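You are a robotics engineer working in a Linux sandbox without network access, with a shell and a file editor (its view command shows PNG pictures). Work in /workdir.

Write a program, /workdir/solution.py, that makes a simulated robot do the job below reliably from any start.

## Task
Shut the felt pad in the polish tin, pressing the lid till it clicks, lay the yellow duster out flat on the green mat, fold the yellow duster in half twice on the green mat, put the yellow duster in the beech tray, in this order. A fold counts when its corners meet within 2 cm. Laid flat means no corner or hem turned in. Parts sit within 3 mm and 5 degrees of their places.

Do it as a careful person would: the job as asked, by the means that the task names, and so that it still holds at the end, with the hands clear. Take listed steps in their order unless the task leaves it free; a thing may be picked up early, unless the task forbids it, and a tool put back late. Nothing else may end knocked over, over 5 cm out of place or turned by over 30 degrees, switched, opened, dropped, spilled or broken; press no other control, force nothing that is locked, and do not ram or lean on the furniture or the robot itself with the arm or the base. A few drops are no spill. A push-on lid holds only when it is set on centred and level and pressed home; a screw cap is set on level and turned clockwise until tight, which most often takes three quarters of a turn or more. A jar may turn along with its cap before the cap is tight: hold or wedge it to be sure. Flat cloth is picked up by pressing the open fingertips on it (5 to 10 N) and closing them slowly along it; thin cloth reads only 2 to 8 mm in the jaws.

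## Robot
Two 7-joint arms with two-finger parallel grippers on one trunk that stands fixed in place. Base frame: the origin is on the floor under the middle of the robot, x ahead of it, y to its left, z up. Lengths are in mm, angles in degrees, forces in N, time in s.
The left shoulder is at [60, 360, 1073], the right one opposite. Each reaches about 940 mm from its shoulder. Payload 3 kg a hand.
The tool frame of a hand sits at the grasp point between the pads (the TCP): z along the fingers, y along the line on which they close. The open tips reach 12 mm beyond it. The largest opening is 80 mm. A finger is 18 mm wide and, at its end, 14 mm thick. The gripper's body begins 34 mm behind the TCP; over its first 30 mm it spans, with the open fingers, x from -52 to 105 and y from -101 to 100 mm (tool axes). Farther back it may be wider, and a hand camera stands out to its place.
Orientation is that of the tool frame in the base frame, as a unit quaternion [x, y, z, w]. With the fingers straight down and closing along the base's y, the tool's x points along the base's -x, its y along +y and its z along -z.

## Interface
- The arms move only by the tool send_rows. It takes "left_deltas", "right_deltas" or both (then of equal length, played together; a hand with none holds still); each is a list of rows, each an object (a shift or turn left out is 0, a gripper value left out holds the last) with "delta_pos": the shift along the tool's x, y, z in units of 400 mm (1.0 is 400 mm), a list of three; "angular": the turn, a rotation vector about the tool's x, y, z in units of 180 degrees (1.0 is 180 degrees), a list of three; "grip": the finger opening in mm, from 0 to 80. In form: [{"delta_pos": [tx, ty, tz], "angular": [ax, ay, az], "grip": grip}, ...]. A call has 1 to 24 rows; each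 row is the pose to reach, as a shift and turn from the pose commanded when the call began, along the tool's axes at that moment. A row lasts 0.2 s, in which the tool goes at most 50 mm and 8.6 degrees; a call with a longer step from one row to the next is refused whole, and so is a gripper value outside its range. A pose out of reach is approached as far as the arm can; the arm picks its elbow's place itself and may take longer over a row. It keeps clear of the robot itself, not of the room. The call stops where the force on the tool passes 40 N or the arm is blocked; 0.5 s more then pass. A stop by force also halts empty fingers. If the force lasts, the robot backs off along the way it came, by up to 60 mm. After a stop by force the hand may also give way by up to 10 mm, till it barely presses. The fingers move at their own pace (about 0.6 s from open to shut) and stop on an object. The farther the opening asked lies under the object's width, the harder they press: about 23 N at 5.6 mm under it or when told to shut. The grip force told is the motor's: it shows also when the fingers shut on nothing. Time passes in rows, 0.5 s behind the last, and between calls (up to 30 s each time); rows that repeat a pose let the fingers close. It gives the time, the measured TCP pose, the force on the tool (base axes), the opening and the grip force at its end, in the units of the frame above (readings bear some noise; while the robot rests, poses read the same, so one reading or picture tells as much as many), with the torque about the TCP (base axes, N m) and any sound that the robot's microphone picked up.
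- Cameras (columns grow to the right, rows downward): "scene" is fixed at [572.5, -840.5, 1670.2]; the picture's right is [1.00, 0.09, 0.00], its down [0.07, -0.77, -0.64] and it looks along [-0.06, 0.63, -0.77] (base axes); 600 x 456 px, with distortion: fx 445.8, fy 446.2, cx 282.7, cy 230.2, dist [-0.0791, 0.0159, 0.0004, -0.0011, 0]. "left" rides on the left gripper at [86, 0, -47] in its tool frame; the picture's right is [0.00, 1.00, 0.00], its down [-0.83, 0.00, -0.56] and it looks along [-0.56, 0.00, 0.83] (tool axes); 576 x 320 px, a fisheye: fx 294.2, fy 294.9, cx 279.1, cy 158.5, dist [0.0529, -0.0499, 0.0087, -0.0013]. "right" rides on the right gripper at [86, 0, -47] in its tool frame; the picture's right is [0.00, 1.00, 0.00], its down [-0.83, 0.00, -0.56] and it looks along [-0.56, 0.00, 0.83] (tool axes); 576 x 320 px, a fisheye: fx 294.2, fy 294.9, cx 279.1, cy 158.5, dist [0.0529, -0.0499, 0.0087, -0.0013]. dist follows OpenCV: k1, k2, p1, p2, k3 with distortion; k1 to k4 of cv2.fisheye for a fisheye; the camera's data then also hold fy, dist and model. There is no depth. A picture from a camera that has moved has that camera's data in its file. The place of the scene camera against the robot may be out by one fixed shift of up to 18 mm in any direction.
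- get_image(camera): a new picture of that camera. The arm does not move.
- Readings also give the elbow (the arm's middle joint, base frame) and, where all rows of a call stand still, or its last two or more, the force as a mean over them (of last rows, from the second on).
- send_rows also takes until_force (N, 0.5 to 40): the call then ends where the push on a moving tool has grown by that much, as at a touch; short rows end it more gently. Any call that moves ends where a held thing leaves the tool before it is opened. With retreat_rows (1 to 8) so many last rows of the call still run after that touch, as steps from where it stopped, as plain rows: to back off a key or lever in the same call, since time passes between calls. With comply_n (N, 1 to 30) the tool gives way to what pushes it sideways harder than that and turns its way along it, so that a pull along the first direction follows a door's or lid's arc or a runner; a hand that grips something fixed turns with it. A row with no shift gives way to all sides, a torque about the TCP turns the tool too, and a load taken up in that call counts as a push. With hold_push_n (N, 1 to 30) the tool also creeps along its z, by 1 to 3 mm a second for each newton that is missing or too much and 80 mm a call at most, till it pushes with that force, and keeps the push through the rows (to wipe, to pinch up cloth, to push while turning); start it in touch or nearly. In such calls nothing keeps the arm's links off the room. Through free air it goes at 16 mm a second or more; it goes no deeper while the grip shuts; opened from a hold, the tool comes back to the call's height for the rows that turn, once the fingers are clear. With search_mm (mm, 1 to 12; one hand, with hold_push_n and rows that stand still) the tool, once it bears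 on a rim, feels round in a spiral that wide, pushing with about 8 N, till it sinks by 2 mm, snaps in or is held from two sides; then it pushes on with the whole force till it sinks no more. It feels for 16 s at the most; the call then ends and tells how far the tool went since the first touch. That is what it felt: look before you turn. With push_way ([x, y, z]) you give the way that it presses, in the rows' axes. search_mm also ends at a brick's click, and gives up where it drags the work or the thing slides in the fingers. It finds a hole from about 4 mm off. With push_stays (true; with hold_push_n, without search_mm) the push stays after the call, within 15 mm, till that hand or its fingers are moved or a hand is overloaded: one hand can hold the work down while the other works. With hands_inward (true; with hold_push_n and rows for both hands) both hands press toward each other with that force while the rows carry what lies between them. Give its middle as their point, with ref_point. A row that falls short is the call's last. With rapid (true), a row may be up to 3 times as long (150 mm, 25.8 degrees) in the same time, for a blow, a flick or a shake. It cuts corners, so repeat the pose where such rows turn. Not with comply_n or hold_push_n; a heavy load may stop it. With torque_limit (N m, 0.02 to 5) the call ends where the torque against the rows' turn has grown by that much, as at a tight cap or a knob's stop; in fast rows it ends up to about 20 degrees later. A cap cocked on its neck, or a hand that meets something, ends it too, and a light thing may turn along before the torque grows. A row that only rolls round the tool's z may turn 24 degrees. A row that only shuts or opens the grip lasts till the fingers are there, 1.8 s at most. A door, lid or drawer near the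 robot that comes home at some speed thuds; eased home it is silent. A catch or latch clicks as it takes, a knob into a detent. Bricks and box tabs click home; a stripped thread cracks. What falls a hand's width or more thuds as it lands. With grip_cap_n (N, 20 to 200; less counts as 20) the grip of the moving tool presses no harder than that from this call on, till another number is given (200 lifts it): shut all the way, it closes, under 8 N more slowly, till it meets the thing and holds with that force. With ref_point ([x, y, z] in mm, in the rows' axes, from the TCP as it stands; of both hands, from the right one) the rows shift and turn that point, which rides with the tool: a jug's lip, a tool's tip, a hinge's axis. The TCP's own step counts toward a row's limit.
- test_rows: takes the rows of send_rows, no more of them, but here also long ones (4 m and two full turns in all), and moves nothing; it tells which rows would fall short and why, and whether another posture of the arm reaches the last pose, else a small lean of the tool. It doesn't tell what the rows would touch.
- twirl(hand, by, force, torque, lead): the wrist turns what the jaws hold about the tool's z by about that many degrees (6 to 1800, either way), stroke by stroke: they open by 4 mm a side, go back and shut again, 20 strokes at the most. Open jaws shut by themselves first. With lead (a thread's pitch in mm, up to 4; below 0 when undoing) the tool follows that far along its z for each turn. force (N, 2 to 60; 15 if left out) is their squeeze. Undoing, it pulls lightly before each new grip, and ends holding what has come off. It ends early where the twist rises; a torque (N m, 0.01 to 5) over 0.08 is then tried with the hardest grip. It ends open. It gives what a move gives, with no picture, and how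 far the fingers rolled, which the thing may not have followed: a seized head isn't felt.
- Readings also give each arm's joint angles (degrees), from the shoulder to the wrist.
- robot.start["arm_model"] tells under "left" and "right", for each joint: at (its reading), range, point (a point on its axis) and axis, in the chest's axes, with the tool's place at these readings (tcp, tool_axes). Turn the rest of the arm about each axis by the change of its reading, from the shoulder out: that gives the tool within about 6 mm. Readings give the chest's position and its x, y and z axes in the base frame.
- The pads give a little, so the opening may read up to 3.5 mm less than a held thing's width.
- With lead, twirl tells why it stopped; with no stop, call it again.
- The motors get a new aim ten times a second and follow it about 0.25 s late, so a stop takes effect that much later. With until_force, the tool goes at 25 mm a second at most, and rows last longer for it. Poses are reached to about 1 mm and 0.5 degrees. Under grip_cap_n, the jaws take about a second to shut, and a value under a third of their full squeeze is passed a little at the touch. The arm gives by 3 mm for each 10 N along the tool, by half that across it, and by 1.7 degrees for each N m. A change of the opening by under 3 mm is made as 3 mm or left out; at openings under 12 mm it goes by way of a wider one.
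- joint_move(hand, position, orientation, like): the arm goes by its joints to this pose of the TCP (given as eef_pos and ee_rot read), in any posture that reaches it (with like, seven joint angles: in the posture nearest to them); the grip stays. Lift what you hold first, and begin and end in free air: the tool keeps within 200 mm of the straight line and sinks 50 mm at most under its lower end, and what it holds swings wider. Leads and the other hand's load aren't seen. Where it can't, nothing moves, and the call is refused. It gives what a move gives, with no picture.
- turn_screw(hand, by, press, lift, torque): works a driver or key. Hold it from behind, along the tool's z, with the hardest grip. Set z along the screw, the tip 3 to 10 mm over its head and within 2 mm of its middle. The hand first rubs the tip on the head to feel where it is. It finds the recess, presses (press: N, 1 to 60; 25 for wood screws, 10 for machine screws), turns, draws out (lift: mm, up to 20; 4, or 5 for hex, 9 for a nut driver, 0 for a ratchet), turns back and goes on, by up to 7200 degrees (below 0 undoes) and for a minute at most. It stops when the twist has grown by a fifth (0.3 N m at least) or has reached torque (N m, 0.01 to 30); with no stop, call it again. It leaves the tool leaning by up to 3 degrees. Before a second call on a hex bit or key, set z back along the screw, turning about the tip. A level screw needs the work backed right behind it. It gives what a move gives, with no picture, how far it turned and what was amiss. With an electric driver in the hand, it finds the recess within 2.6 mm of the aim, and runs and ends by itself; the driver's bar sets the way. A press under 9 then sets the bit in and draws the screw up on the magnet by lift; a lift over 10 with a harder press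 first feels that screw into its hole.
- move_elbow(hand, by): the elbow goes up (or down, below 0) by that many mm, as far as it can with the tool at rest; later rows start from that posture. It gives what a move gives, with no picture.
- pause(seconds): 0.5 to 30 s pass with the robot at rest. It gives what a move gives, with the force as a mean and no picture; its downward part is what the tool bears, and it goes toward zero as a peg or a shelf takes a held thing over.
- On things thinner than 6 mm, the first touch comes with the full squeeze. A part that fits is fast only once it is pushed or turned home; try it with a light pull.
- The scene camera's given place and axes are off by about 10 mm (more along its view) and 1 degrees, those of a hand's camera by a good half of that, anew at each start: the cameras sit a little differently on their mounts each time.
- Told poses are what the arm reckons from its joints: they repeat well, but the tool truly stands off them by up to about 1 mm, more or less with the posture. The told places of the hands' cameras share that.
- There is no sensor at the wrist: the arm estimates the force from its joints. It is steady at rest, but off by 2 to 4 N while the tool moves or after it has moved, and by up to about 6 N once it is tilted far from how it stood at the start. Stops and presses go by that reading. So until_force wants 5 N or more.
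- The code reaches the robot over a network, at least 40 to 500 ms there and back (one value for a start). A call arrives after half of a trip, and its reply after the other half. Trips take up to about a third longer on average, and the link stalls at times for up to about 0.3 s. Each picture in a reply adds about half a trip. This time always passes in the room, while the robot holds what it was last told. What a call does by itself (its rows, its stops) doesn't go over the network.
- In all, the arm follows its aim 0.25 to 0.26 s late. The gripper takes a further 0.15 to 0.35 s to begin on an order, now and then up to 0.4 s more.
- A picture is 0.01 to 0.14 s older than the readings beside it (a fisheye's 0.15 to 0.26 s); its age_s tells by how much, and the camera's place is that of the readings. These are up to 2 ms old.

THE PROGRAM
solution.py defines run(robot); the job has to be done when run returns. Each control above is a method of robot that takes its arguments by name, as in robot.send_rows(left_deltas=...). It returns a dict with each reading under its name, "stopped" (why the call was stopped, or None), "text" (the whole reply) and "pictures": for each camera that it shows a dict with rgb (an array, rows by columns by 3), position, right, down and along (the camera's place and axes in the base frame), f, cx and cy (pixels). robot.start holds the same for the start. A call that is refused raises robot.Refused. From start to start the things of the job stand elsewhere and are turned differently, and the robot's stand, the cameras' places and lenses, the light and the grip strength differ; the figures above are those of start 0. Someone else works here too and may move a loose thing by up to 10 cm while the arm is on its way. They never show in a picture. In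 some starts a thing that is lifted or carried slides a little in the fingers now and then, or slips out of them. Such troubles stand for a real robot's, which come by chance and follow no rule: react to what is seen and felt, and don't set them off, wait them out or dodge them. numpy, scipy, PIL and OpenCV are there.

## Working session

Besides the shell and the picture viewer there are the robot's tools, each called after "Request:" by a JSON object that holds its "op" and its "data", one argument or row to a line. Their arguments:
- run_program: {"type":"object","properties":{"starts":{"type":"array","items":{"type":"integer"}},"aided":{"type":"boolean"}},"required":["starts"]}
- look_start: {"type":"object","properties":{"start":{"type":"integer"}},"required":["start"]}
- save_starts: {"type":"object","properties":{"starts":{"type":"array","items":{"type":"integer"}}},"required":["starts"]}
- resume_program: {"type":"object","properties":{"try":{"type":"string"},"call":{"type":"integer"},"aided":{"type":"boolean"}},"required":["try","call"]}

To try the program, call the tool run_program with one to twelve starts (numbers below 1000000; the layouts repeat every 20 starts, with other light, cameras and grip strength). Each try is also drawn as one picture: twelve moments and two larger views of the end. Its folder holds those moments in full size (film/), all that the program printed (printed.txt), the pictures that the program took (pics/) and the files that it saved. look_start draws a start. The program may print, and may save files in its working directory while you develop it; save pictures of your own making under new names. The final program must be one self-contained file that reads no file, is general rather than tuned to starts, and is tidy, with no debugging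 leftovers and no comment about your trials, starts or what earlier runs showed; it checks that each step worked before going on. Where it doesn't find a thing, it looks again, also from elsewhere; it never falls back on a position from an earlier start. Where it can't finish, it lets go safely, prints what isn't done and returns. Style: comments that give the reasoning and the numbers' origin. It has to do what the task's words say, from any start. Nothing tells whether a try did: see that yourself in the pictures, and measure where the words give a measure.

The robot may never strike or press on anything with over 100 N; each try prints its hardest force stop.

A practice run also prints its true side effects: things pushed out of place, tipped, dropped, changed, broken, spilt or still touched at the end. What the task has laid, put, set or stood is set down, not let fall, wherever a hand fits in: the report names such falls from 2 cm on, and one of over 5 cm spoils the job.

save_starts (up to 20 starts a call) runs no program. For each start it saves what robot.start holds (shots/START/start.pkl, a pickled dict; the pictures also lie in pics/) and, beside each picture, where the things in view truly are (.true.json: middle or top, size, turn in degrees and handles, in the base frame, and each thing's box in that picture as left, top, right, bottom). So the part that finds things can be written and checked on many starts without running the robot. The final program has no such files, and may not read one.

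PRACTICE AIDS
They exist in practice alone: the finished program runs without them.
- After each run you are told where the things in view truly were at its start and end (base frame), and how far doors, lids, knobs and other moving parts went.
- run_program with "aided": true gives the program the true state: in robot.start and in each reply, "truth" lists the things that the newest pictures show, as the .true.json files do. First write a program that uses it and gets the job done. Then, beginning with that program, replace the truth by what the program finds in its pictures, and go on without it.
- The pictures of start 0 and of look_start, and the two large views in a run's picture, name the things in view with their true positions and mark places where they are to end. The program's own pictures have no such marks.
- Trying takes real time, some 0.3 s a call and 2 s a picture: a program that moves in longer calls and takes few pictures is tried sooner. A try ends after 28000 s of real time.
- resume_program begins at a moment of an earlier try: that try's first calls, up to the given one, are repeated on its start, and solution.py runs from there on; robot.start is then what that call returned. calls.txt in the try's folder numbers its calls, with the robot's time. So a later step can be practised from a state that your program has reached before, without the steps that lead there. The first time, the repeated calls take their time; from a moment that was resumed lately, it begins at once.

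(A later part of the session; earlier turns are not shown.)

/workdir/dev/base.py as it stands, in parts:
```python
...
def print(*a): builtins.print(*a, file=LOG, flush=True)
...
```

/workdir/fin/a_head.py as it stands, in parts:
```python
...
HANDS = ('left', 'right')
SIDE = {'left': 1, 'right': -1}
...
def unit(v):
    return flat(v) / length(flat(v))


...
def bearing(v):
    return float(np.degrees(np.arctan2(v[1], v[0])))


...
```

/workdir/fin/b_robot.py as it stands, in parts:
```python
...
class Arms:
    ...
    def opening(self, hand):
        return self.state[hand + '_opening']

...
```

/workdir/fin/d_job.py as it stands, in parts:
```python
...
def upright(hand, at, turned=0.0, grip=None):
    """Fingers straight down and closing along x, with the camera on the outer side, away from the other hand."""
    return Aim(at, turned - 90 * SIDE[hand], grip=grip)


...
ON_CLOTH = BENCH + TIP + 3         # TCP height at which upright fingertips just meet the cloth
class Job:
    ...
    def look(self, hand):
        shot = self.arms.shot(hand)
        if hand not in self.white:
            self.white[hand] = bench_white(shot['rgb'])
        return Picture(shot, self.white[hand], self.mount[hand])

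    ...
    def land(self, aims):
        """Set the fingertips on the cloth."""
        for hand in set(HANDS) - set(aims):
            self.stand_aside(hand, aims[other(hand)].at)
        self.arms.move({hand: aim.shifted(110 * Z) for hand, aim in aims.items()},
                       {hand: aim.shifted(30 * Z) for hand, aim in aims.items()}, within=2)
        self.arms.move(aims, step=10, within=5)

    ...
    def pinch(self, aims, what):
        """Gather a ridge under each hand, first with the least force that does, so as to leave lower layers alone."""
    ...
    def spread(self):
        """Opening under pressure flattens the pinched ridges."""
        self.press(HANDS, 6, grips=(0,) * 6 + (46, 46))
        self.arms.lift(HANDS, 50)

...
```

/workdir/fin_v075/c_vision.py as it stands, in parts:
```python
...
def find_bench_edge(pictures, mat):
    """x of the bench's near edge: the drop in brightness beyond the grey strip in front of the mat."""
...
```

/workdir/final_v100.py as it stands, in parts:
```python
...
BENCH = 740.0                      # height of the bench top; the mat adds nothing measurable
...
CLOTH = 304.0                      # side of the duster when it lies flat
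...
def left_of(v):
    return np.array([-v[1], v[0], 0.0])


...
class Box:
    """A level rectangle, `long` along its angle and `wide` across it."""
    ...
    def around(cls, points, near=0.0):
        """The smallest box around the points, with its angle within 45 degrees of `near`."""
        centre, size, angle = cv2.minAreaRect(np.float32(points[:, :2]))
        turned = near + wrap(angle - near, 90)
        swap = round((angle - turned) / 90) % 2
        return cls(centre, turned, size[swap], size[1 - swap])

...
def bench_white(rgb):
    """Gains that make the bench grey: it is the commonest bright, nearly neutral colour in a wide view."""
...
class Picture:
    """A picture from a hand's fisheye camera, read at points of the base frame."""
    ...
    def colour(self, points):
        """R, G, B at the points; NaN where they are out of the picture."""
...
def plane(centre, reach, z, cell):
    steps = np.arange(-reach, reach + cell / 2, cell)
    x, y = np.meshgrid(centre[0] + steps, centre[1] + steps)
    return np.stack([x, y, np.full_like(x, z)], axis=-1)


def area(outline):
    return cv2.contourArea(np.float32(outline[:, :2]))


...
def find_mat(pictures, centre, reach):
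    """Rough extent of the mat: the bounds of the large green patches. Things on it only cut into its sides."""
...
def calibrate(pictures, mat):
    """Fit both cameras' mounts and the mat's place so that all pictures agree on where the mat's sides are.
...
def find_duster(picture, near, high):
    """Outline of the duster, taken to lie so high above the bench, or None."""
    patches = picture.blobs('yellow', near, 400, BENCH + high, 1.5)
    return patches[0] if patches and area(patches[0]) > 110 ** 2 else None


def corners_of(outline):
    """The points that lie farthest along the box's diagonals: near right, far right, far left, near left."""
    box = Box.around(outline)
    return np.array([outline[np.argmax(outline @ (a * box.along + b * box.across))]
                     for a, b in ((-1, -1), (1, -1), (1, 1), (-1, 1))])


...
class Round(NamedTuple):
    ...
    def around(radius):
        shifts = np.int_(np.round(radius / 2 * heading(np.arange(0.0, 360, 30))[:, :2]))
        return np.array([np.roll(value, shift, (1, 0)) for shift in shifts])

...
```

View /workdir/viz/a.png

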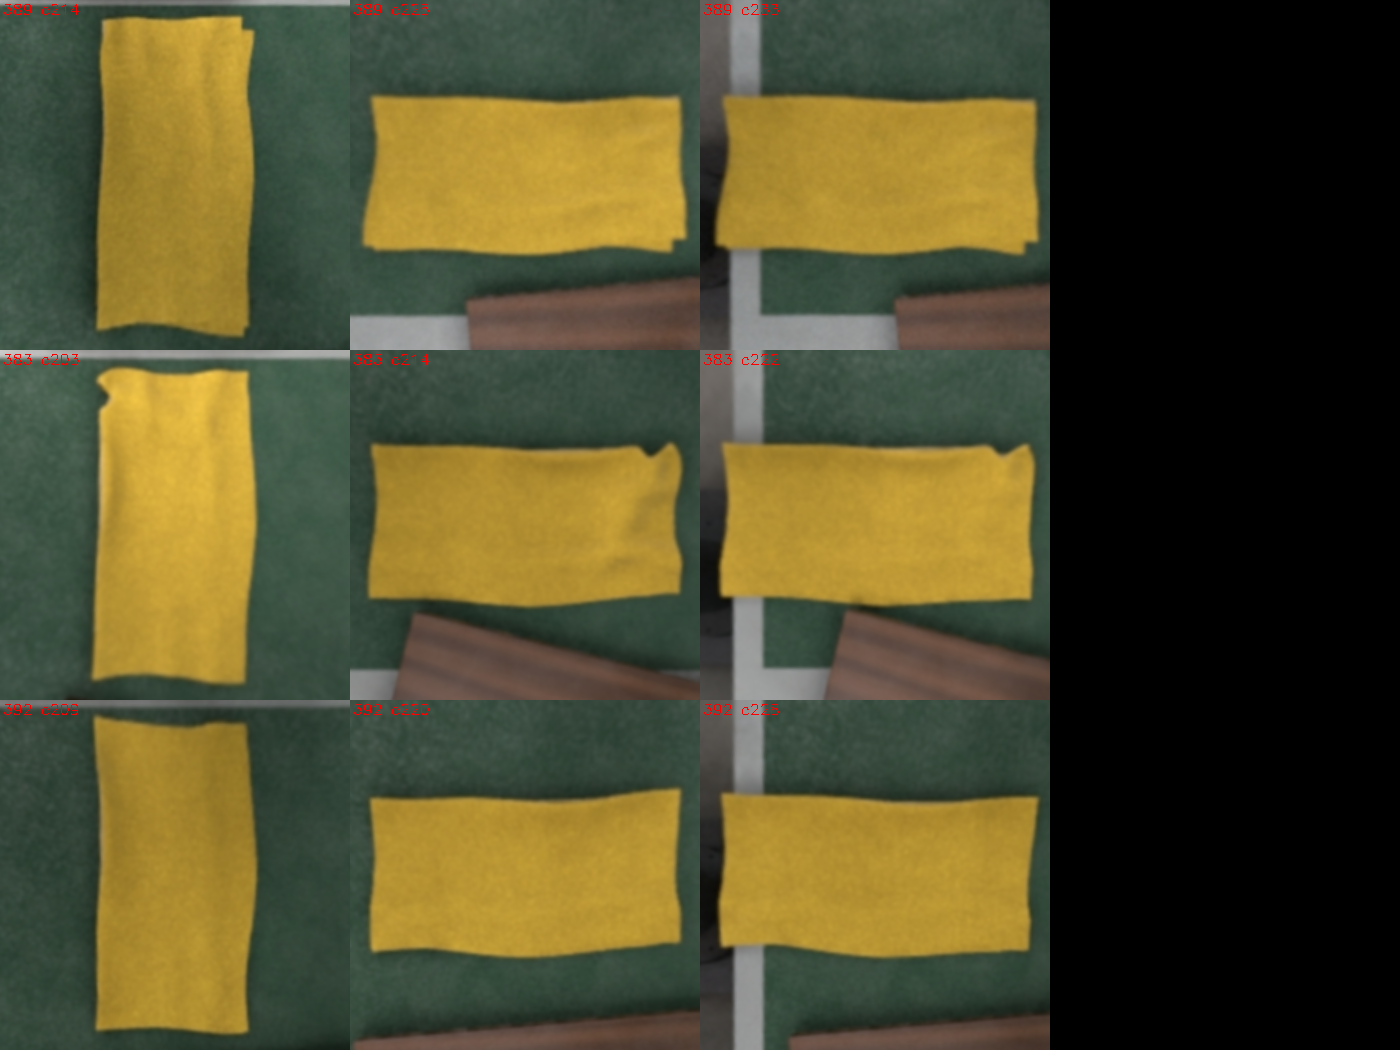

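```bash
cd /workdir && cat > dev/st.py <<'E'
"""python dev/st.py RUN ... : outlines of the flat and the half-folded duster -> dev/st.pk"""
import sys,glob,json,os,cv2,pickle,numpy as np
from PIL import Image
from multiprocessing import Pool
exec(open('/workdir/final_v100.py').read())
def load(f):
    j=json.load(open(f[:-4]+'.json')); j['rgb']=np.array(Image.open(f).convert('RGB')); return j
def one(d):
    try:
        fs=[f for f in sorted(glob.glob(d+'/pics/*.png')) if not os.path.basename(f).startswith('000')]
        hand=lambda f:f[:-4].split('_')[-1]
        white={hand(f):bench_white(load(f)['rgb']) for f in fs[:2]}
        pics=[(hand(f),Picture(load(f),white[hand(f)],np.zeros(6))) for f in fs[:12]]
        mount,mat,miss=calibrate(pics,find_mat([p for _,p in pics[:2]],550*X,450))
        last=None; n=0
        for k in range(28,len(fs)):
            f=fs[k]; j=load(f)
            if j['position'][2]<1050: continue
            p=Picture(j,white[hand(f)],mount[hand(f)])
            o=find_duster(p,mat.centre,3)
            if o is None: continue
            A=area(o)/CLOTH**2
            if A>0.7: last=o; n+=1
            elif last is not None and area(last)>0.94*CLOTH**2 and A<0.6:
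                t=np.uint8(np.clip(np.nan_to_num(p.colour(plane(Box.around(o).centre,175,BENCH+4,1.0)[:350,:350]))*1.3,0,255))
                return d,(mat.centre,last,o,n,t)
    except Exception as e: print(d,e)
    return d,None
if __name__=='__main__':
    S=pickle.load(open('/workdir/dev/st.pk','rb')) if os.path.exists('/workdir/dev/st.pk') else {}
    ds=[d for r in sys.argv[1:] for d in sorted(glob.glob(f'/workdir/runs/{r}_start*')) if d not in S]
    S.update({d:v for d,v in Pool(2).map(one,ds) if v}); pickle.dump(S,open('/workdir/dev/st.pk','wb')); print(len(S))
E
time OMP_NUM_THREADS=1 python dev/st.py 092 093 100 101 102 && cat > dev/st2.py <<'E'
import pickle,sys,numpy as np
exec(open('/workdir/final_v100.py').read())
S=pickle.load(open('/workdir/dev/st.pk','rb')); R=[]
for d,(m,fl,o,n,t) in S.items():
    if sys.argv[1:] and d.split('/')[-1][:3] not in sys.argv[1:]: continue
    c=corners_of(fl); dg=np.linalg.norm(c[:2]-c[2:],axis=1); b=Box.around(o)
    al,ac=np.array([b.along,b.across])@(o-b.centre).T
    w=[np.ptp(al[s*ac>b.wide/2-30]) for s in (-1,1)]
    lo=np.ptp(ac[al>b.long/2-35]); lf=np.ptp(ac[al<-b.long/2+35])
    R.append((int(round(m[1]/50)*50),int(round((m[0]-38)/50)*50+38),d[-3:],n,round(dg[0]-dg[1]),round(lo),round(lf),round(w[0]),round(w[1])))
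print('y x start looks shear open_len fold_len w_right w_left')
for r in sorted(R): print(*r)
E
python dev/st2.py
```

```text
59
y x start looks shear open_len fold_len w_right w_left
-100 488 355 3 -8 316 317 156 154
-100 488 375 3 -8 315 314 156 152
-100 488 395 3 -1 314 318 156 153
-100 538 343 4 -1 312 316 153 152
-100 538 346 3 -6 312 312 156 152
-100 538 346 4 1 317 314 144 152
-100 538 363 3 -5 314 316 156 153
-100 538 366 3 -7 312 315 156 152
-100 538 383 3 -5 315 314 152 155
-100 538 386 4 0 311 314 156 152
-100 588 344 4 2 312 314 154 152
-100 588 349 4 -1 314 314 155 152
-100 588 364 4 -1 314 315 155 153
-100 588 369 4 4 311 312 156 152
-100 588 384 4 0 314 314 155 153
-100 588 389 4 2 320 314 152 152
-50 538 340 4 3 312 314 155 152
-50 538 347 3 -3 314 312 155 153
-50 538 351 3 -6 314 315 155 153
-50 538 360 4 1 314 312 155 152
-50 538 367 4 1 315 311 155 153
-50 538 371 3 -5 314 317 156 153
-50 538 380 3 -7 314 314 155 153
-50 538 387 4 2 314 315 153 153
-50 538 391 3 -5 315 314 154 152
-50 588 353 4 2 314 312 155 153
-50 588 354 3 -5 314 311 154 150
-50 588 358 3 -8 316 314 153 152
-50 588 373 4 -3 317 309 156 152
-50 588 374 3 -4 314 317 155 153
-50 588 378 4 1 315 317 156 153
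-50 588 393 3 -2 315 314 154 153
-50 588 394 3 -6 312 314 154 150
0 488 350 4 -1 315 312 155 152
0 488 361 3 -1 317 317 156 152
0 488 370 4 0 314 315 156 153
0 488 381 3 -1 315 312 156 153
0 488 390 4 0 316 314 156 152
0 538 336 4 0 317 314 155 153
0 538 342 4 3 314 314 153 152
0 538 356 3 -4 315 315 154 153
0 538 362 3 -7 315 315 155 152
0 538 376 3 -7 321 316 144 153
0 538 382 3 -3 314 318 156 153
0 538 396 3 -6 315 312 154 152
0 588 352 3 -5 317 316 155 153
0 588 372 3 -5 315 314 155 152
0 588 392 4 4 314 314 153 152
50 538 345 4 5 314 310 144 152
50 538 348 4 1 312 314 156 150
50 538 359 4 3 312 312 153 152
50 538 365 4 1 315 315 156 153
50 538 368 3 -5 315 315 156 153
50 538 379 3 -5 316 316 156 152
50 538 385 4 0 314 314 154 153
50 538 388 4 -1 314 312 153 153
100 588 357 3 -4 317 315 156 152
100 588 377 4 1 313 314 156 154
100 588 397 3 -2 324 314 138 153
real	0m23.432s
user	0m36.222s
sys	0m4.569s
```

```bash
cd /workdir && python - <<'E'
import pickle,numpy as np,cv2
from PIL import Image
S=pickle.load(open('dev/st.pk','rb')); T=[]
for d,(m,fl,o,n,t) in S.items():
    t=t[:,85:265].copy(); cv2.putText(t,d[-12:-9]+':'+d[-3:],(2,180),0,0.6,(255,0,0),2); T.append(cv2.resize(t,None,fx=.66,fy=.66,interpolation=cv2.INTER_AREA))
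while len(T)%15: T.append(T[0]*0)
Image.fromarray(np.vstack([np.hstack(T[k:k+15]) for k in range(0,len(T),15)])).save('viz/a.png')
E
```

```text
(no output)
```

View /workdir/viz/a.png

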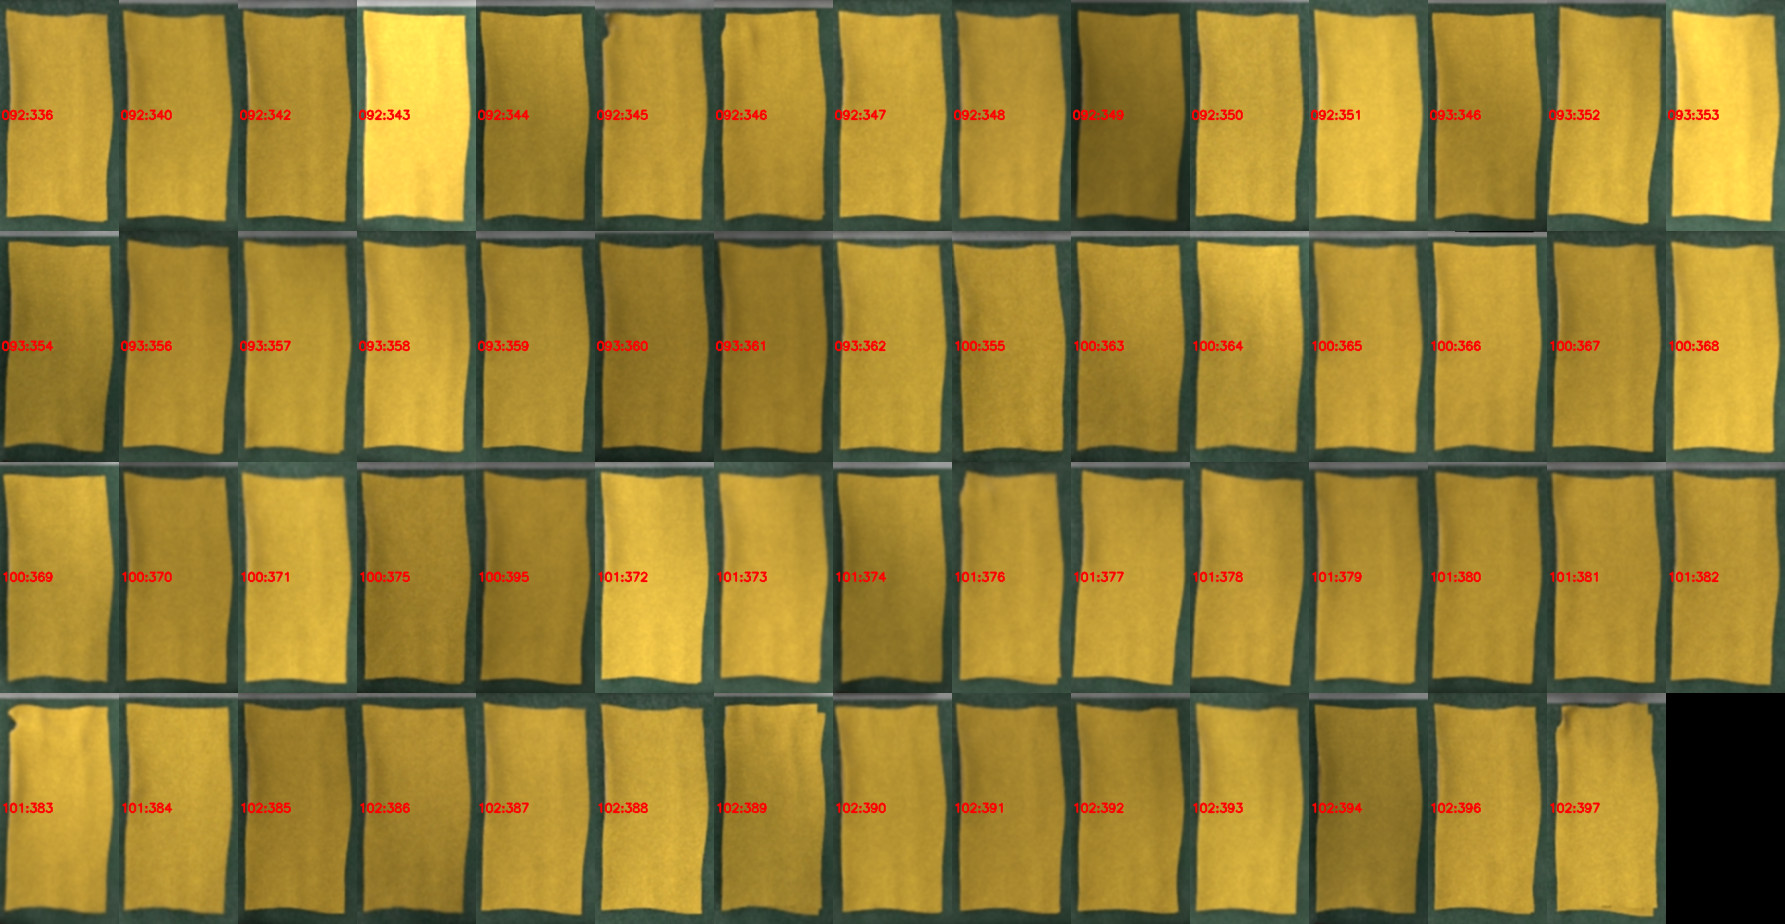

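```bash
cd /workdir && for a in 102_start389:214 102_start397:205 101_start383:203; do d=${a%:*}; n=${a#*:}; awk -v n=$n '$1>n-22 && $1<=n+3 {printf "%s:%s:%s ", $1,$2,substr($4,1,3)}' runs/$d/calls.txt; echo; done; cat > solution.py <<'E'
import numpy as np
from PIL import Image
def run(robot):
    s = robot.start
    for h in ('left','right'):
        print(h, s[h+'_eef_pos'], s[h+'_opening'], s[h+'_grasp_force'], s[h+'_contact_force'], np.int_(s[h+'_joint angles']))
    for c in ('left','right','scene'): robot.get_image(camera=c)
E
```

```text
193:282.9:sen 194:283.8:sen 195:284.8:sen 196:287.4:sen 197:288.4:sen 198:290.7:sen 199:291.8:pau 200:291.9:get 201:294.9:sen 202:295.8:sen 203:297.3:sen 204:300.8:sen 205:301.8:sen 206:306.2:sen 207:310.0:sen 208:312.2:sen 209:313.2:sen 210:316.2:sen 211:317.3:sen 212:319.4:sen 213:320.5:pau 214:320.6:get 215:323.5:sen 216:327.9:sen 217:329.1:sen 
184:329.2:sen 185:331.0:sen 186:333.3:sen 187:334.9:sen 188:336.0:sen 189:337.5:sen 190:340.6:sen 191:342.0:sen 192:344.6:sen 193:346.1:pau 194:346.5:get 195:350.2:sen 196:351.8:sen 197:358.3:sen 198:359.7:sen 199:364.4:sen 200:369.3:sen 201:371.7:sen 202:373.1:sen 203:376.4:sen 204:377.7:sen 205:380.3:sen 206:381.8:pau 207:382.2:get 208:386.4:sen 
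182:334.8:sen 183:337.4:sen 184:338.9:sen 185:340.5:sen 186:343.2:sen 187:344.7:sen 188:347.3:sen 189:348.8:pau 190:349.3:get 191:352.5:sen 192:354.3:sen 193:358.1:sen 194:359.5:sen 195:364.5:sen 196:368.6:sen 197:371.0:sen 198:373.2:sen 199:376.0:sen 200:377.7:sen 201:380.2:sen 202:381.6:pau 203:382.2:get 204:385.7:sen 205:390.4:sen 206:392.0:sen 
```

Request:
{"op": "resume_program", "data": {
  "try": "102_start397",
  "call": 199
}}

```text
start 397: the program ran to its end; ended at 367 s after 3 calls; force stops 0; side effects: pk cloth is still touched; picture: runs/103_start397/film.png
truly, at the start (base frame, mm): polish tin middle [813.0, -56.0, 760.0], turned 125.0 degrees; felt pad middle [731.0, -190.0, 749.0], turned -73.0 degrees; red tin lid middle [673.0, -357.0, 748.0], turned 119.0 degrees; yellow duster middle [567.0, 391.0, 764.0], its own corners [[447.0, 329.0, 761.0], [397.0, 391.0, 761.0], [690.0, 456.0, 773.0], [740.0, 387.0, 761.0]], 38% lying open; green mat top [588.0, 100.0, 740.0], turned -90.0 degrees; beech tray top [522.0, -141.0, 746.0], turned -108.0 degrees; polished walnut board middle [573.0, 358.0, 750.0], turned -75.0 degrees; beech tray middle [522.0, -141.0, 753.0], turned -108.0 degrees; raised ash panel middle [613.0, 585.0, 808.0], turned -90.0 degrees; oak end rail middle [468.0, 560.0, 750.0], turned -91.0 degrees; raised ash panel middle [683.0, 585.0, 808.0], turned -90.0 degrees; oak double grooved rail middle [468.0, 630.0, 750.0], turned -88.0 degrees
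truly, at the end (base frame, mm): polish tin middle [818.0, -54.0, 760.0], turned 124.0 degrees; red tin lid middle [818.0, -54.0, 778.0], turned 125.0 degrees; yellow duster middle [765.0, 66.0, 839.0], its own corners [[757.0, 228.0, 763.0], [761.0, 211.0, 763.0], [772.0, -99.0, 790.0], [743.0, -77.0, 768.0]], 12% lying open; green mat top [588.0, 100.0, 740.0], turned -90.0 degrees; beech tray top [523.0, -237.0, 746.0], turned -90.0 degrees; polished walnut board middle [574.0, 367.0, 750.0], turned -77.0 degrees; beech tray middle [523.0, -237.0, 753.0], turned -90.0 degrees; raised ash panel middle [683.0, 585.0, 808.0], turned -90.0 degrees; raised ash panel middle [613.0, 585.0, 808.0], turned -90.0 degrees
left [763.7, 203.1, 914.2] 2.2 36.6 [0.2, 0.4, -0.4] [ -6  43  25  82 -20  59 -66]
right [762.8, -60.4, 915.7] 3.4 9.5 [-0.6, -0.5, -1.1] [ 13  50  15  65 -13  65 -60]
```

Request:
{"op": "resume_program", "data": {
  "try": "102_start389",
  "call": 206
}}

```text
start 389: the program ran to its end; ended at 307 s after 3 calls; force stops 0; side effects: pk cloth is still touched; picture: runs/104_start389/film.png
truly, at the start (base frame, mm): polish tin middle [825.0, -203.0, 760.0], turned 124.0 degrees; felt pad middle [878.0, -327.0, 749.0], turned 42.0 degrees; red tin lid middle [808.0, -504.0, 748.0], turned -78.0 degrees; yellow duster middle [567.0, 180.0, 759.0], its own corners [[451.0, 122.0, 741.0], [397.0, 184.0, 741.0], [690.0, 242.0, 772.0], [739.0, 171.0, 761.0]], 37% lying open; green mat top [588.0, -100.0, 740.0], turned -90.0 degrees; beech tray top [521.0, -360.0, 746.0], turned -72.0 degrees; beech tray middle [521.0, -360.0, 753.0], turned -72.0 degrees; polished walnut board middle [701.0, 149.0, 750.0], turned -95.0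 degrees; raised ash panel middle [613.0, 385.0, 808.0], turned -90.0 degrees; raised ash panel middle [683.0, 385.0, 808.0], turned -90.0 degrees; oak end rail middle [468.0, 360.0, 750.0], turned -91.0 degrees
truly, at the end (base frame, mm): polish tin middle [824.0, -202.0, 760.0], turned 124.0 degrees; red tin lid middle [824.0, -202.0, 778.0], turned -75.0 degrees; yellow duster middle [764.0, -131.0, 840.0], its own corners [[762.0, 30.0, 763.0], [766.0, 18.0, 766.0], [777.0, -291.0, 784.0], [753.0, -275.0, 767.0]], 11% lying open; green mat top [588.0, -100.0, 740.0], turned -90.0 degrees; beech tray top [520.0, -434.0, 746.0], turned -90.0 degrees; polished walnut board middle [701.0, 149.0, 750.0], turned -95.0 degrees; beech tray middle [520.0, -434.0, 753.0], turned -90.0 degrees; raised ash panel middle [683.0, 385.0, 808.0], turned -90.0 degrees
left [762.4, 7.2, 914.9] 2.4 31.8 [0.9, -3.3, -0.2] [ 10  61  32  51 -29  73 -53]
right [763.0, -256.5, 914.6] 2.2 32.4 [0.3, 0.8, -0.2] [-23  46  42  84 -34  61 -63]
```

```bash
cd /workdir && python - <<'E'
from PIL import Image
import glob
im=Image.new('RGB',(576*2,320*2))
for r,d in enumerate(('103_start397','104_start389')):
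    for c,h in enumerate(('left','right')):
        f=sorted(glob.glob(f'runs/{d}/pics/*_{h}.png'))[-1]; im.paste(Image.open(f),(576*c,320*r))
im.save('viz/a.png')
E
```

```text
(no output)
```

View /workdir/viz/a.png

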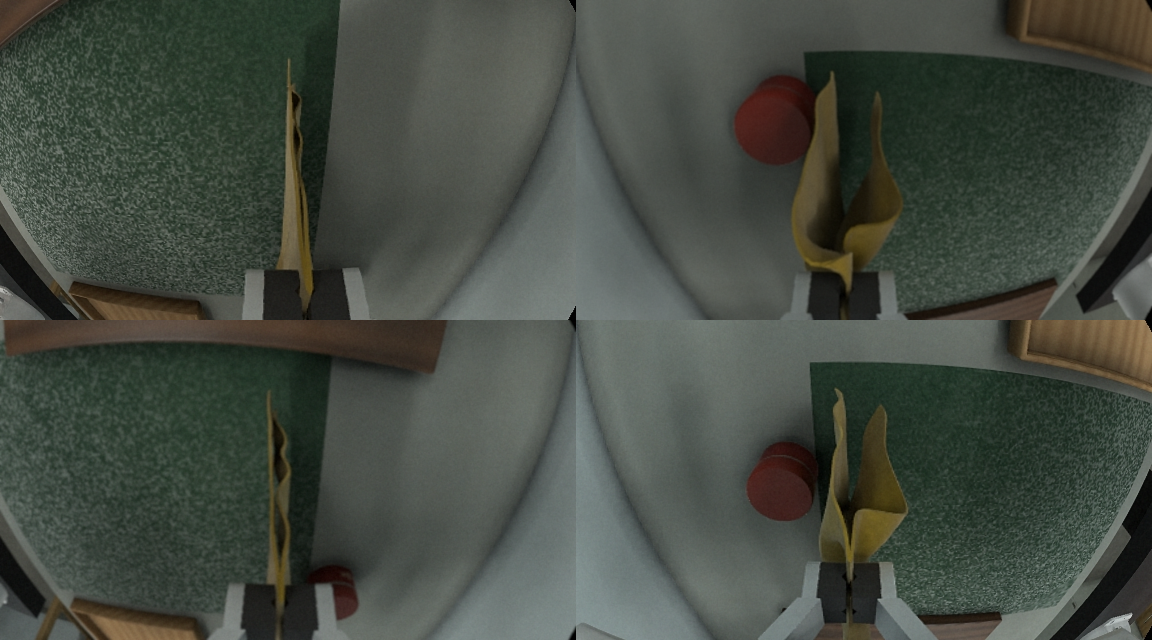

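```bash
cd /workdir && cat > dev/f1s.py <<'E'
"""python dev/f1s.py RUN:START ... : job state at the last picture of the flat duster of unaided tries -> dev/f1.pk (keyed by time)"""
import sys,glob,json,os,pickle,numpy as np
from PIL import Image
exec(open('/workdir/final_v100.py').read())
def load(f):
    j=json.load(open(f[:-4]+'.json')); j['rgb']=np.array(Image.open(f).convert('RGB')); return j
S=pickle.load(open('/workdir/dev/f1.pk','rb')) if os.path.exists('/workdir/dev/f1.pk') else {}
for a in sys.argv[1:]:
    r,s=a.split(':'); d=f'/workdir/runs/{r}_start{s}'
    fs=[f for f in sorted(glob.glob(d+'/pics/*.png')) if not os.path.basename(f).startswith('000')]
    calls=[l.split()[:2] for l in open(d+'/calls.txt') if 'get_image' in l]
    hand=lambda f:f[:-4].split('_')[-1]
    white={hand(f):bench_white(load(f)['rgb']) for f in fs[:2]}
    pics=[(hand(f),Picture(load(f),white[hand(f)],np.zeros(6))) for f in fs[:12]]
    mount,mat,miss=calibrate(pics,find_mat([p for _,p in pics[:2]],550*X,450))
    edge=find_bench_edge([p for _,p in pics],mat); last=None
    for k in range(28,len(fs)):
        j=load(fs[k])
        if j['position'][2]<1050: continue
        o=find_duster(Picture(j,white[hand(fs[k])],mount[hand(fs[k])]),mat.centre,2.0)
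        if o is None: continue
        if area(o)>0.94*CLOTH**2: last=(k,o,j)
        elif last and area(o)<0.6*CLOTH**2: break
    k,o,j=last
    lane=np.array([mat.centre[0],corners_of(o)[:,1].mean(),0.])
    S[float(calls[k][1])]=dict(white=white,mount=mount,mat=('Box',mat.__dict__),edge=edge,lane=lane,outline=o,hem_line=np.clip(20,lane[1]-25,min(lane[1]+85,mat.centre[1]+115)))
    print(f'{r}_start{s} call {calls[k]}',lane.round(),np.int_(corners_of(o)[:,:2]).tolist())
pickle.dump(S,open('/workdir/dev/f1.pk','wb'))
E
python dev/f1s.py 102:389 102:397 101:383 101:376 092:345 092:346
cat > dev/f1.sh <<'E'
# sh dev/f1.sh TASKFILE : build a solution that resumes from the flat duster
cd /workdir; sh dev/mk.sh fin/a_head.py fin/b_robot.py fin/c_vision.py fin/d_job.py dev/shim.py dev/var.py
python - "$1" <<'P'
import sys
open('solution.py','a').write(f"\nSTATES = pickle.loads({open('dev/f1.pk','rb').read()!r})\n"+open(sys.argv[1]).read())
P
E
cat > /tmp/k1.py <<'E'
def TASK(job):
    corners = corners_of(job.outline)
    middles = {'left': corners[2:].mean(axis=0) + 4 * X, 'right': corners[:2].mean(axis=0) + 4 * X}
    way = unit(middles['left'] - middles['right'])
    for k in range(3):
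        aims = {hand: upright(hand, middle - 22 * SIDE[hand] * way + (ON_CLOTH - 1) * Z, bearing(way) - 90, 44) for hand, middle in middles.items()}
        if k == 0:
            job.land(aims); job.look('left'); job.look('right')
        job.pinch(aims, 'x')
        print([job.arms.opening(h) for h in HANDS])
        job.look('left'); job.look('right')
        job.spread()
E
sh dev/f1.sh /tmp/k1.py
```

```text
102_start389 call ['200', '291.9'] [ 587. -125.    0.] [[436, -276], [740, -279], [740, 30], [436, 26]]
102_start397 call ['194', '346.5'] [588.  73.   0.] [[440, -81], [743, -81], [737, 229], [435, 223]]
101_start383 call ['190', '349.3'] [ 537. -129.    0.] [[387, -281], [693, -282], [687, 26], [383, 21]]
101_start376 call ['197', '271.6'] [538.  16.   0.] [[389, -135], [695, -138], [689, 170], [385, 167]]
092_start345 call ['198', '300.8'] [539.  20.   0.] [[387, -131], [690, -134], [695, 173], [392, 173]]
092_start346 call ['201', '298.9'] [ 538. -129.    0.] [[387, -280], [693, -283], [691, 25], [390, 22]]
```

Request:
{"op": "resume_program", "data": {
  "try": "102_start397",
  "call": 194
}}

```text
start 397: the program ran to its end; ended at 417 s after 38 calls; force stops 0; side effects: none; picture: runs/105_start397/film.png
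truly, at the start (base frame, mm): polish tin middle [813.0, -56.0, 760.0], turned 125.0 degrees; felt pad middle [731.0, -190.0, 749.0], turned -73.0 degrees; red tin lid middle [673.0, -357.0, 748.0], turned 119.0 degrees; yellow duster middle [567.0, 391.0, 764.0], its own corners [[447.0, 329.0, 761.0], [397.0, 391.0, 761.0], [690.0, 456.0, 773.0], [740.0, 387.0, 761.0]], 38% lying open; green mat top [588.0, 100.0, 740.0], turned -90.0 degrees; beech tray top [522.0, -141.0, 746.0], turned -108.0 degrees; polished walnut board middle [573.0, 358.0, 750.0], turned -75.0 degrees; beech tray middle [522.0, -141.0, 753.0], turned -108.0 degrees; raised ash panel middle [613.0, 585.0, 808.0], turned -90.0 degrees; oak end rail middle [468.0, 560.0, 750.0], turned -91.0 degrees; raised ash panel middle [683.0, 585.0, 808.0], turned -90.0 degrees; oak double grooved rail middle [468.0, 630.0, 750.0], turned -88.0 degrees
truly, at the end (base frame, mm): polish tin middle [818.0, -54.0, 760.0], turned 124.0 degrees; red tin lid middle [818.0, -54.0, 778.0], turned 125.0 degrees; yellow duster middle [592.0, 66.0, 742.0], its own corners [[438.0, 220.0, 741.0], [740.0, 220.0, 741.0], [734.0, -88.0, 741.0], [443.0, -84.0, 741.0]], 98% lying open; green mat top [588.0, 100.0, 740.0], turned -90.0 degrees; polished walnut board middle [574.0, 367.0, 750.0], turned -77.0 degrees; beech tray middle [523.0, -237.0, 753.0], turned -90.0 degrees; raised ash panel middle [613.0, 585.0, 808.0], turned -90.0 degrees; oak end rail middle [468.0, 560.0, 750.0], turned -91.0 degrees
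[2.2, 2.2]
[2.5, 2.5]
[2.2, 2.5]
```

```bash
cd /workdir && cat > dev/lr.py <<'E'
"""python dev/lr.py RUNDIR... : the hand pictures of resumed tries (shim pickles), cropped, one row a try"""
import sys,glob,pickle,numpy as np,cv2
from PIL import Image
rows=[]
for d in sys.argv[1:]:
    T=[]
    for f in sorted(glob.glob(f'/workdir/runs/{d}*/p??_*.pkl')):
        im=pickle.load(open(f,'rb'))[0]['rgb'][60:,180:380].copy(); cv2.putText(im,d[:3]+' '+f.split('/')[-1][:3],(2,14),0,0.5,(255,0,0),1); T.append(im)
    while len(T)%8: T.append(T[0]*0)
    rows+=[np.hstack(T[k:k+8]) for k in range(0,len(T),8)]
Image.fromarray(np.vstack(rows)).save('/workdir/viz/a.png')
E
python dev/lr.py 105; grep "press" runs/105_start397/log.txt | cut -c1-250
```

```text
#9 t=364.8 pinch/press n=4 {'hold_push_n': 5} l [591.3, 203.8, 754.1] F[-1, 1, 5] o2.2 q[-6, 37, 19, 122, -29, 24, -51] r [596.1, -59.0, 753.4] F[-1, 0, 5] o2.2 q[15, 42, 13, 109, -18, 29, -49]   
#15 t=373.6 spread/press n=8 {'hold_push_n': 6} l [591.8, 203.8, 753.9] F[0, 0, 8] o45.4 q[-6, 37, 19, 122, -29, 25, -51] r [596.0, -59.1, 753.3] F[1, 0, 4] o45.6 q[14, 42, 14, 109, -18, 30, -49]   
#20 t=387.1 pinch/press n=4 {'hold_push_n': 5} l [591.5, 203.8, 753.9] F[-1, 1, 6] o2.5 q[-6, 37, 19, 122, -28, 24, -52] r [595.7, -58.4, 753.2] F[0, 0, 5] o2.5 q[14, 42, 14, 109, -19, 30, -48]   
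#26 t=395.9 spread/press n=8 {'hold_push_n': 6} l [591.2, 203.7, 753.9] F[-1, 1, 4] o46.2 q[-6, 37, 19, 122, -28, 25, -52] r [595.3, -59.1, 753.1] F[0, -1, 4] o45.4 q[14, 42, 14, 109, -19, 30, -49]   
#30 t=404.9 pinch/press n=4 {'hold_push_n': 5} l [591.7, 203.9, 753.9] F[0, 1, 4] o2.2 q[-6, 37, 19, 122, -28, 25, -52] r [595.6, -58.8, 753.3] F[0, 0, 5] o2.5 q[14, 42, 14, 109, -19, 29, -48]   
#36 t=413.8 spread/press n=8 {'hold_push_n': 6} l [592.3, 204.0, 754.0] F[2, 1, 5] o45.6 q[-6, 37, 19, 122, -28, 24, -52] r [596.5, -59.2, 753.2] F[-1, 0, 5] o45.6 q[14, 42, 14, 109, -19, 30, -48]   
```

View /workdir/viz/a.png

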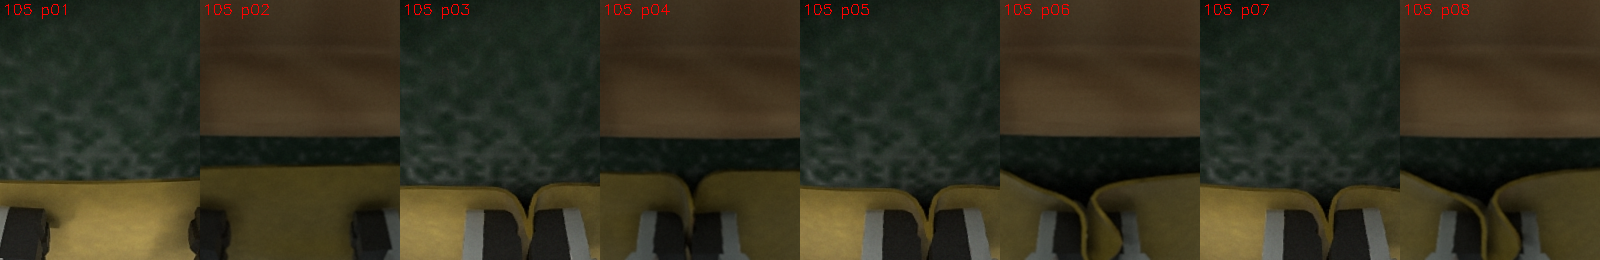

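```bash
cd /workdir && python - <<'E'
import pickle,numpy as np
exec(open('/workdir/final_v100.py').read())
S=pickle.load(open('/workdir/dev/st.pk','rb')); R=[]
for d,(m,fl,o,n,t) in S.items():
    c=corners_of(fl); ms=[c[2:].mean(0)+4*X,c[:2].mean(0)+4*X]; way=unit(ms[0]-ms[1]); r=[]
    for mid,s in zip(ms,(1,-1)):
        rel=fl-mid; sel=(abs(rel@left_of(way))<20)&(abs(rel@way)<30); r.append(22+s*np.mean(rel[sel]@way))
    R.append(r)
    if d[-12:-9]+d[-3:] in ('092345','092346','101376','101383','102389','102397'): print(d[-12:],np.round(r,1))
R=np.array(R); print(R.mean(0),R.std(0),R.min(0),R.max(0)); print(np.sort(R[:,1]).round(1))
E
grep -n "def corners_of" -A22 fin/c_vision.py; grep -n "def find_duster" -A22 fin/c_vision.py
```

```text
092_start345 [17.  28.7]
092_start346 [15.2 26.4]
101_start376 [17.5 27.2]
101_start383 [17.5 28.6]
102_start389 [16.5 27.1]
102_start397 [17.2 25.5]
[16.48730501 27.36936809] [1.23953184 0.91967002] [14.26760156 25.30615837] [19.91792662 29.0370953 ]
[25.3 25.5 25.6 25.7 25.8 25.8 26.2 26.3 26.4 26.4 26.4 26.5 26.6 26.6
 26.8 26.9 26.9 26.9 27.  27.  27.1 27.2 27.2 27.2 27.2 27.2 27.3 27.3
 27.4 27.6 27.6 27.7 27.7 27.7 27.7 27.7 27.7 27.7 27.8 27.9 27.9 27.9
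 28.  28.  28.1 28.1 28.1 28.2 28.2 28.3 28.4 28.4 28.4 28.5 28.6 28.7
 28.7 29.  29. ]
220:def corners_of(outline):
221-    """The points that lie farthest along the box's diagonals: near right, far right, far left, near left."""
222-    box = Box.around(outline)
223-    return np.array([outline[np.argmax(outline @ (a * box.along + b * box.across))]
224-                     for a, b in ((-1, -1), (1, -1), (1, 1), (-1, 1))])
225-
226-
227-def blunt_corners(outline):
228-    """Which corners are turned in. 8 mm from its tip a right angle is 16 mm wide, and blur adds up to 7 mm."""
229-    corners = corners_of(outline)
230-    ways = [unit(corner - corners.mean(axis=0)) for corner in corners]
231-    return [index for index, (corner, way) in enumerate(zip(corners, ways))
232-            if np.ptp(outline[(corner - outline) @ way < 8] @ left_of(way)) > 27]
233-
234-
235-class Ring(NamedTuple):
236-    """An outline of a round thing: an upright wall from `foot` to `top` above the bench, across which `channel` falls."""
237-    radius: float
238-    foot: float
239-    top: float
240-    channel: np.ndarray
241-    near_only: bool = False        # only the side toward the camera shows it
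242-
214:def find_duster(picture, near, high):
215-    """Outline of the duster, taken to lie so high above the bench, or None."""
216-    patches = picture.blobs('yellow', near, 400, BENCH + high, 1.5)
217-    return patches[0] if patches and area(patches[0]) > 110 ** 2 else None
218-
219-
220-def corners_of(outline):
221-    """The points that lie farthest along the box's diagonals: near right, far right, far left, near left."""
222-    box = Box.around(outline)
223-    return np.array([outline[np.argmax(outline @ (a * box.along + b * box.across))]
224-                     for a, b in ((-1, -1), (1, -1), (1, 1), (-1, 1))])
225-
226-
227-def blunt_corners(outline):
228-    """Which corners are turned in. 8 mm from its tip a right angle is 16 mm wide, and blur adds up to 7 mm."""
229-    corners = corners_of(outline)
230-    ways = [unit(corner - corners.mean(axis=0)) for corner in corners]
231-    return [index for index, (corner, way) in enumerate(zip(corners, ways))
232-            if np.ptp(outline[(corner - outline) @ way < 8] @ left_of(way)) > 27]
233-
234-
235-class Ring(NamedTuple):
236-    """An outline of a round thing: an upright wall from `foot` to `top` above the bench, across which `channel` falls."""
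```

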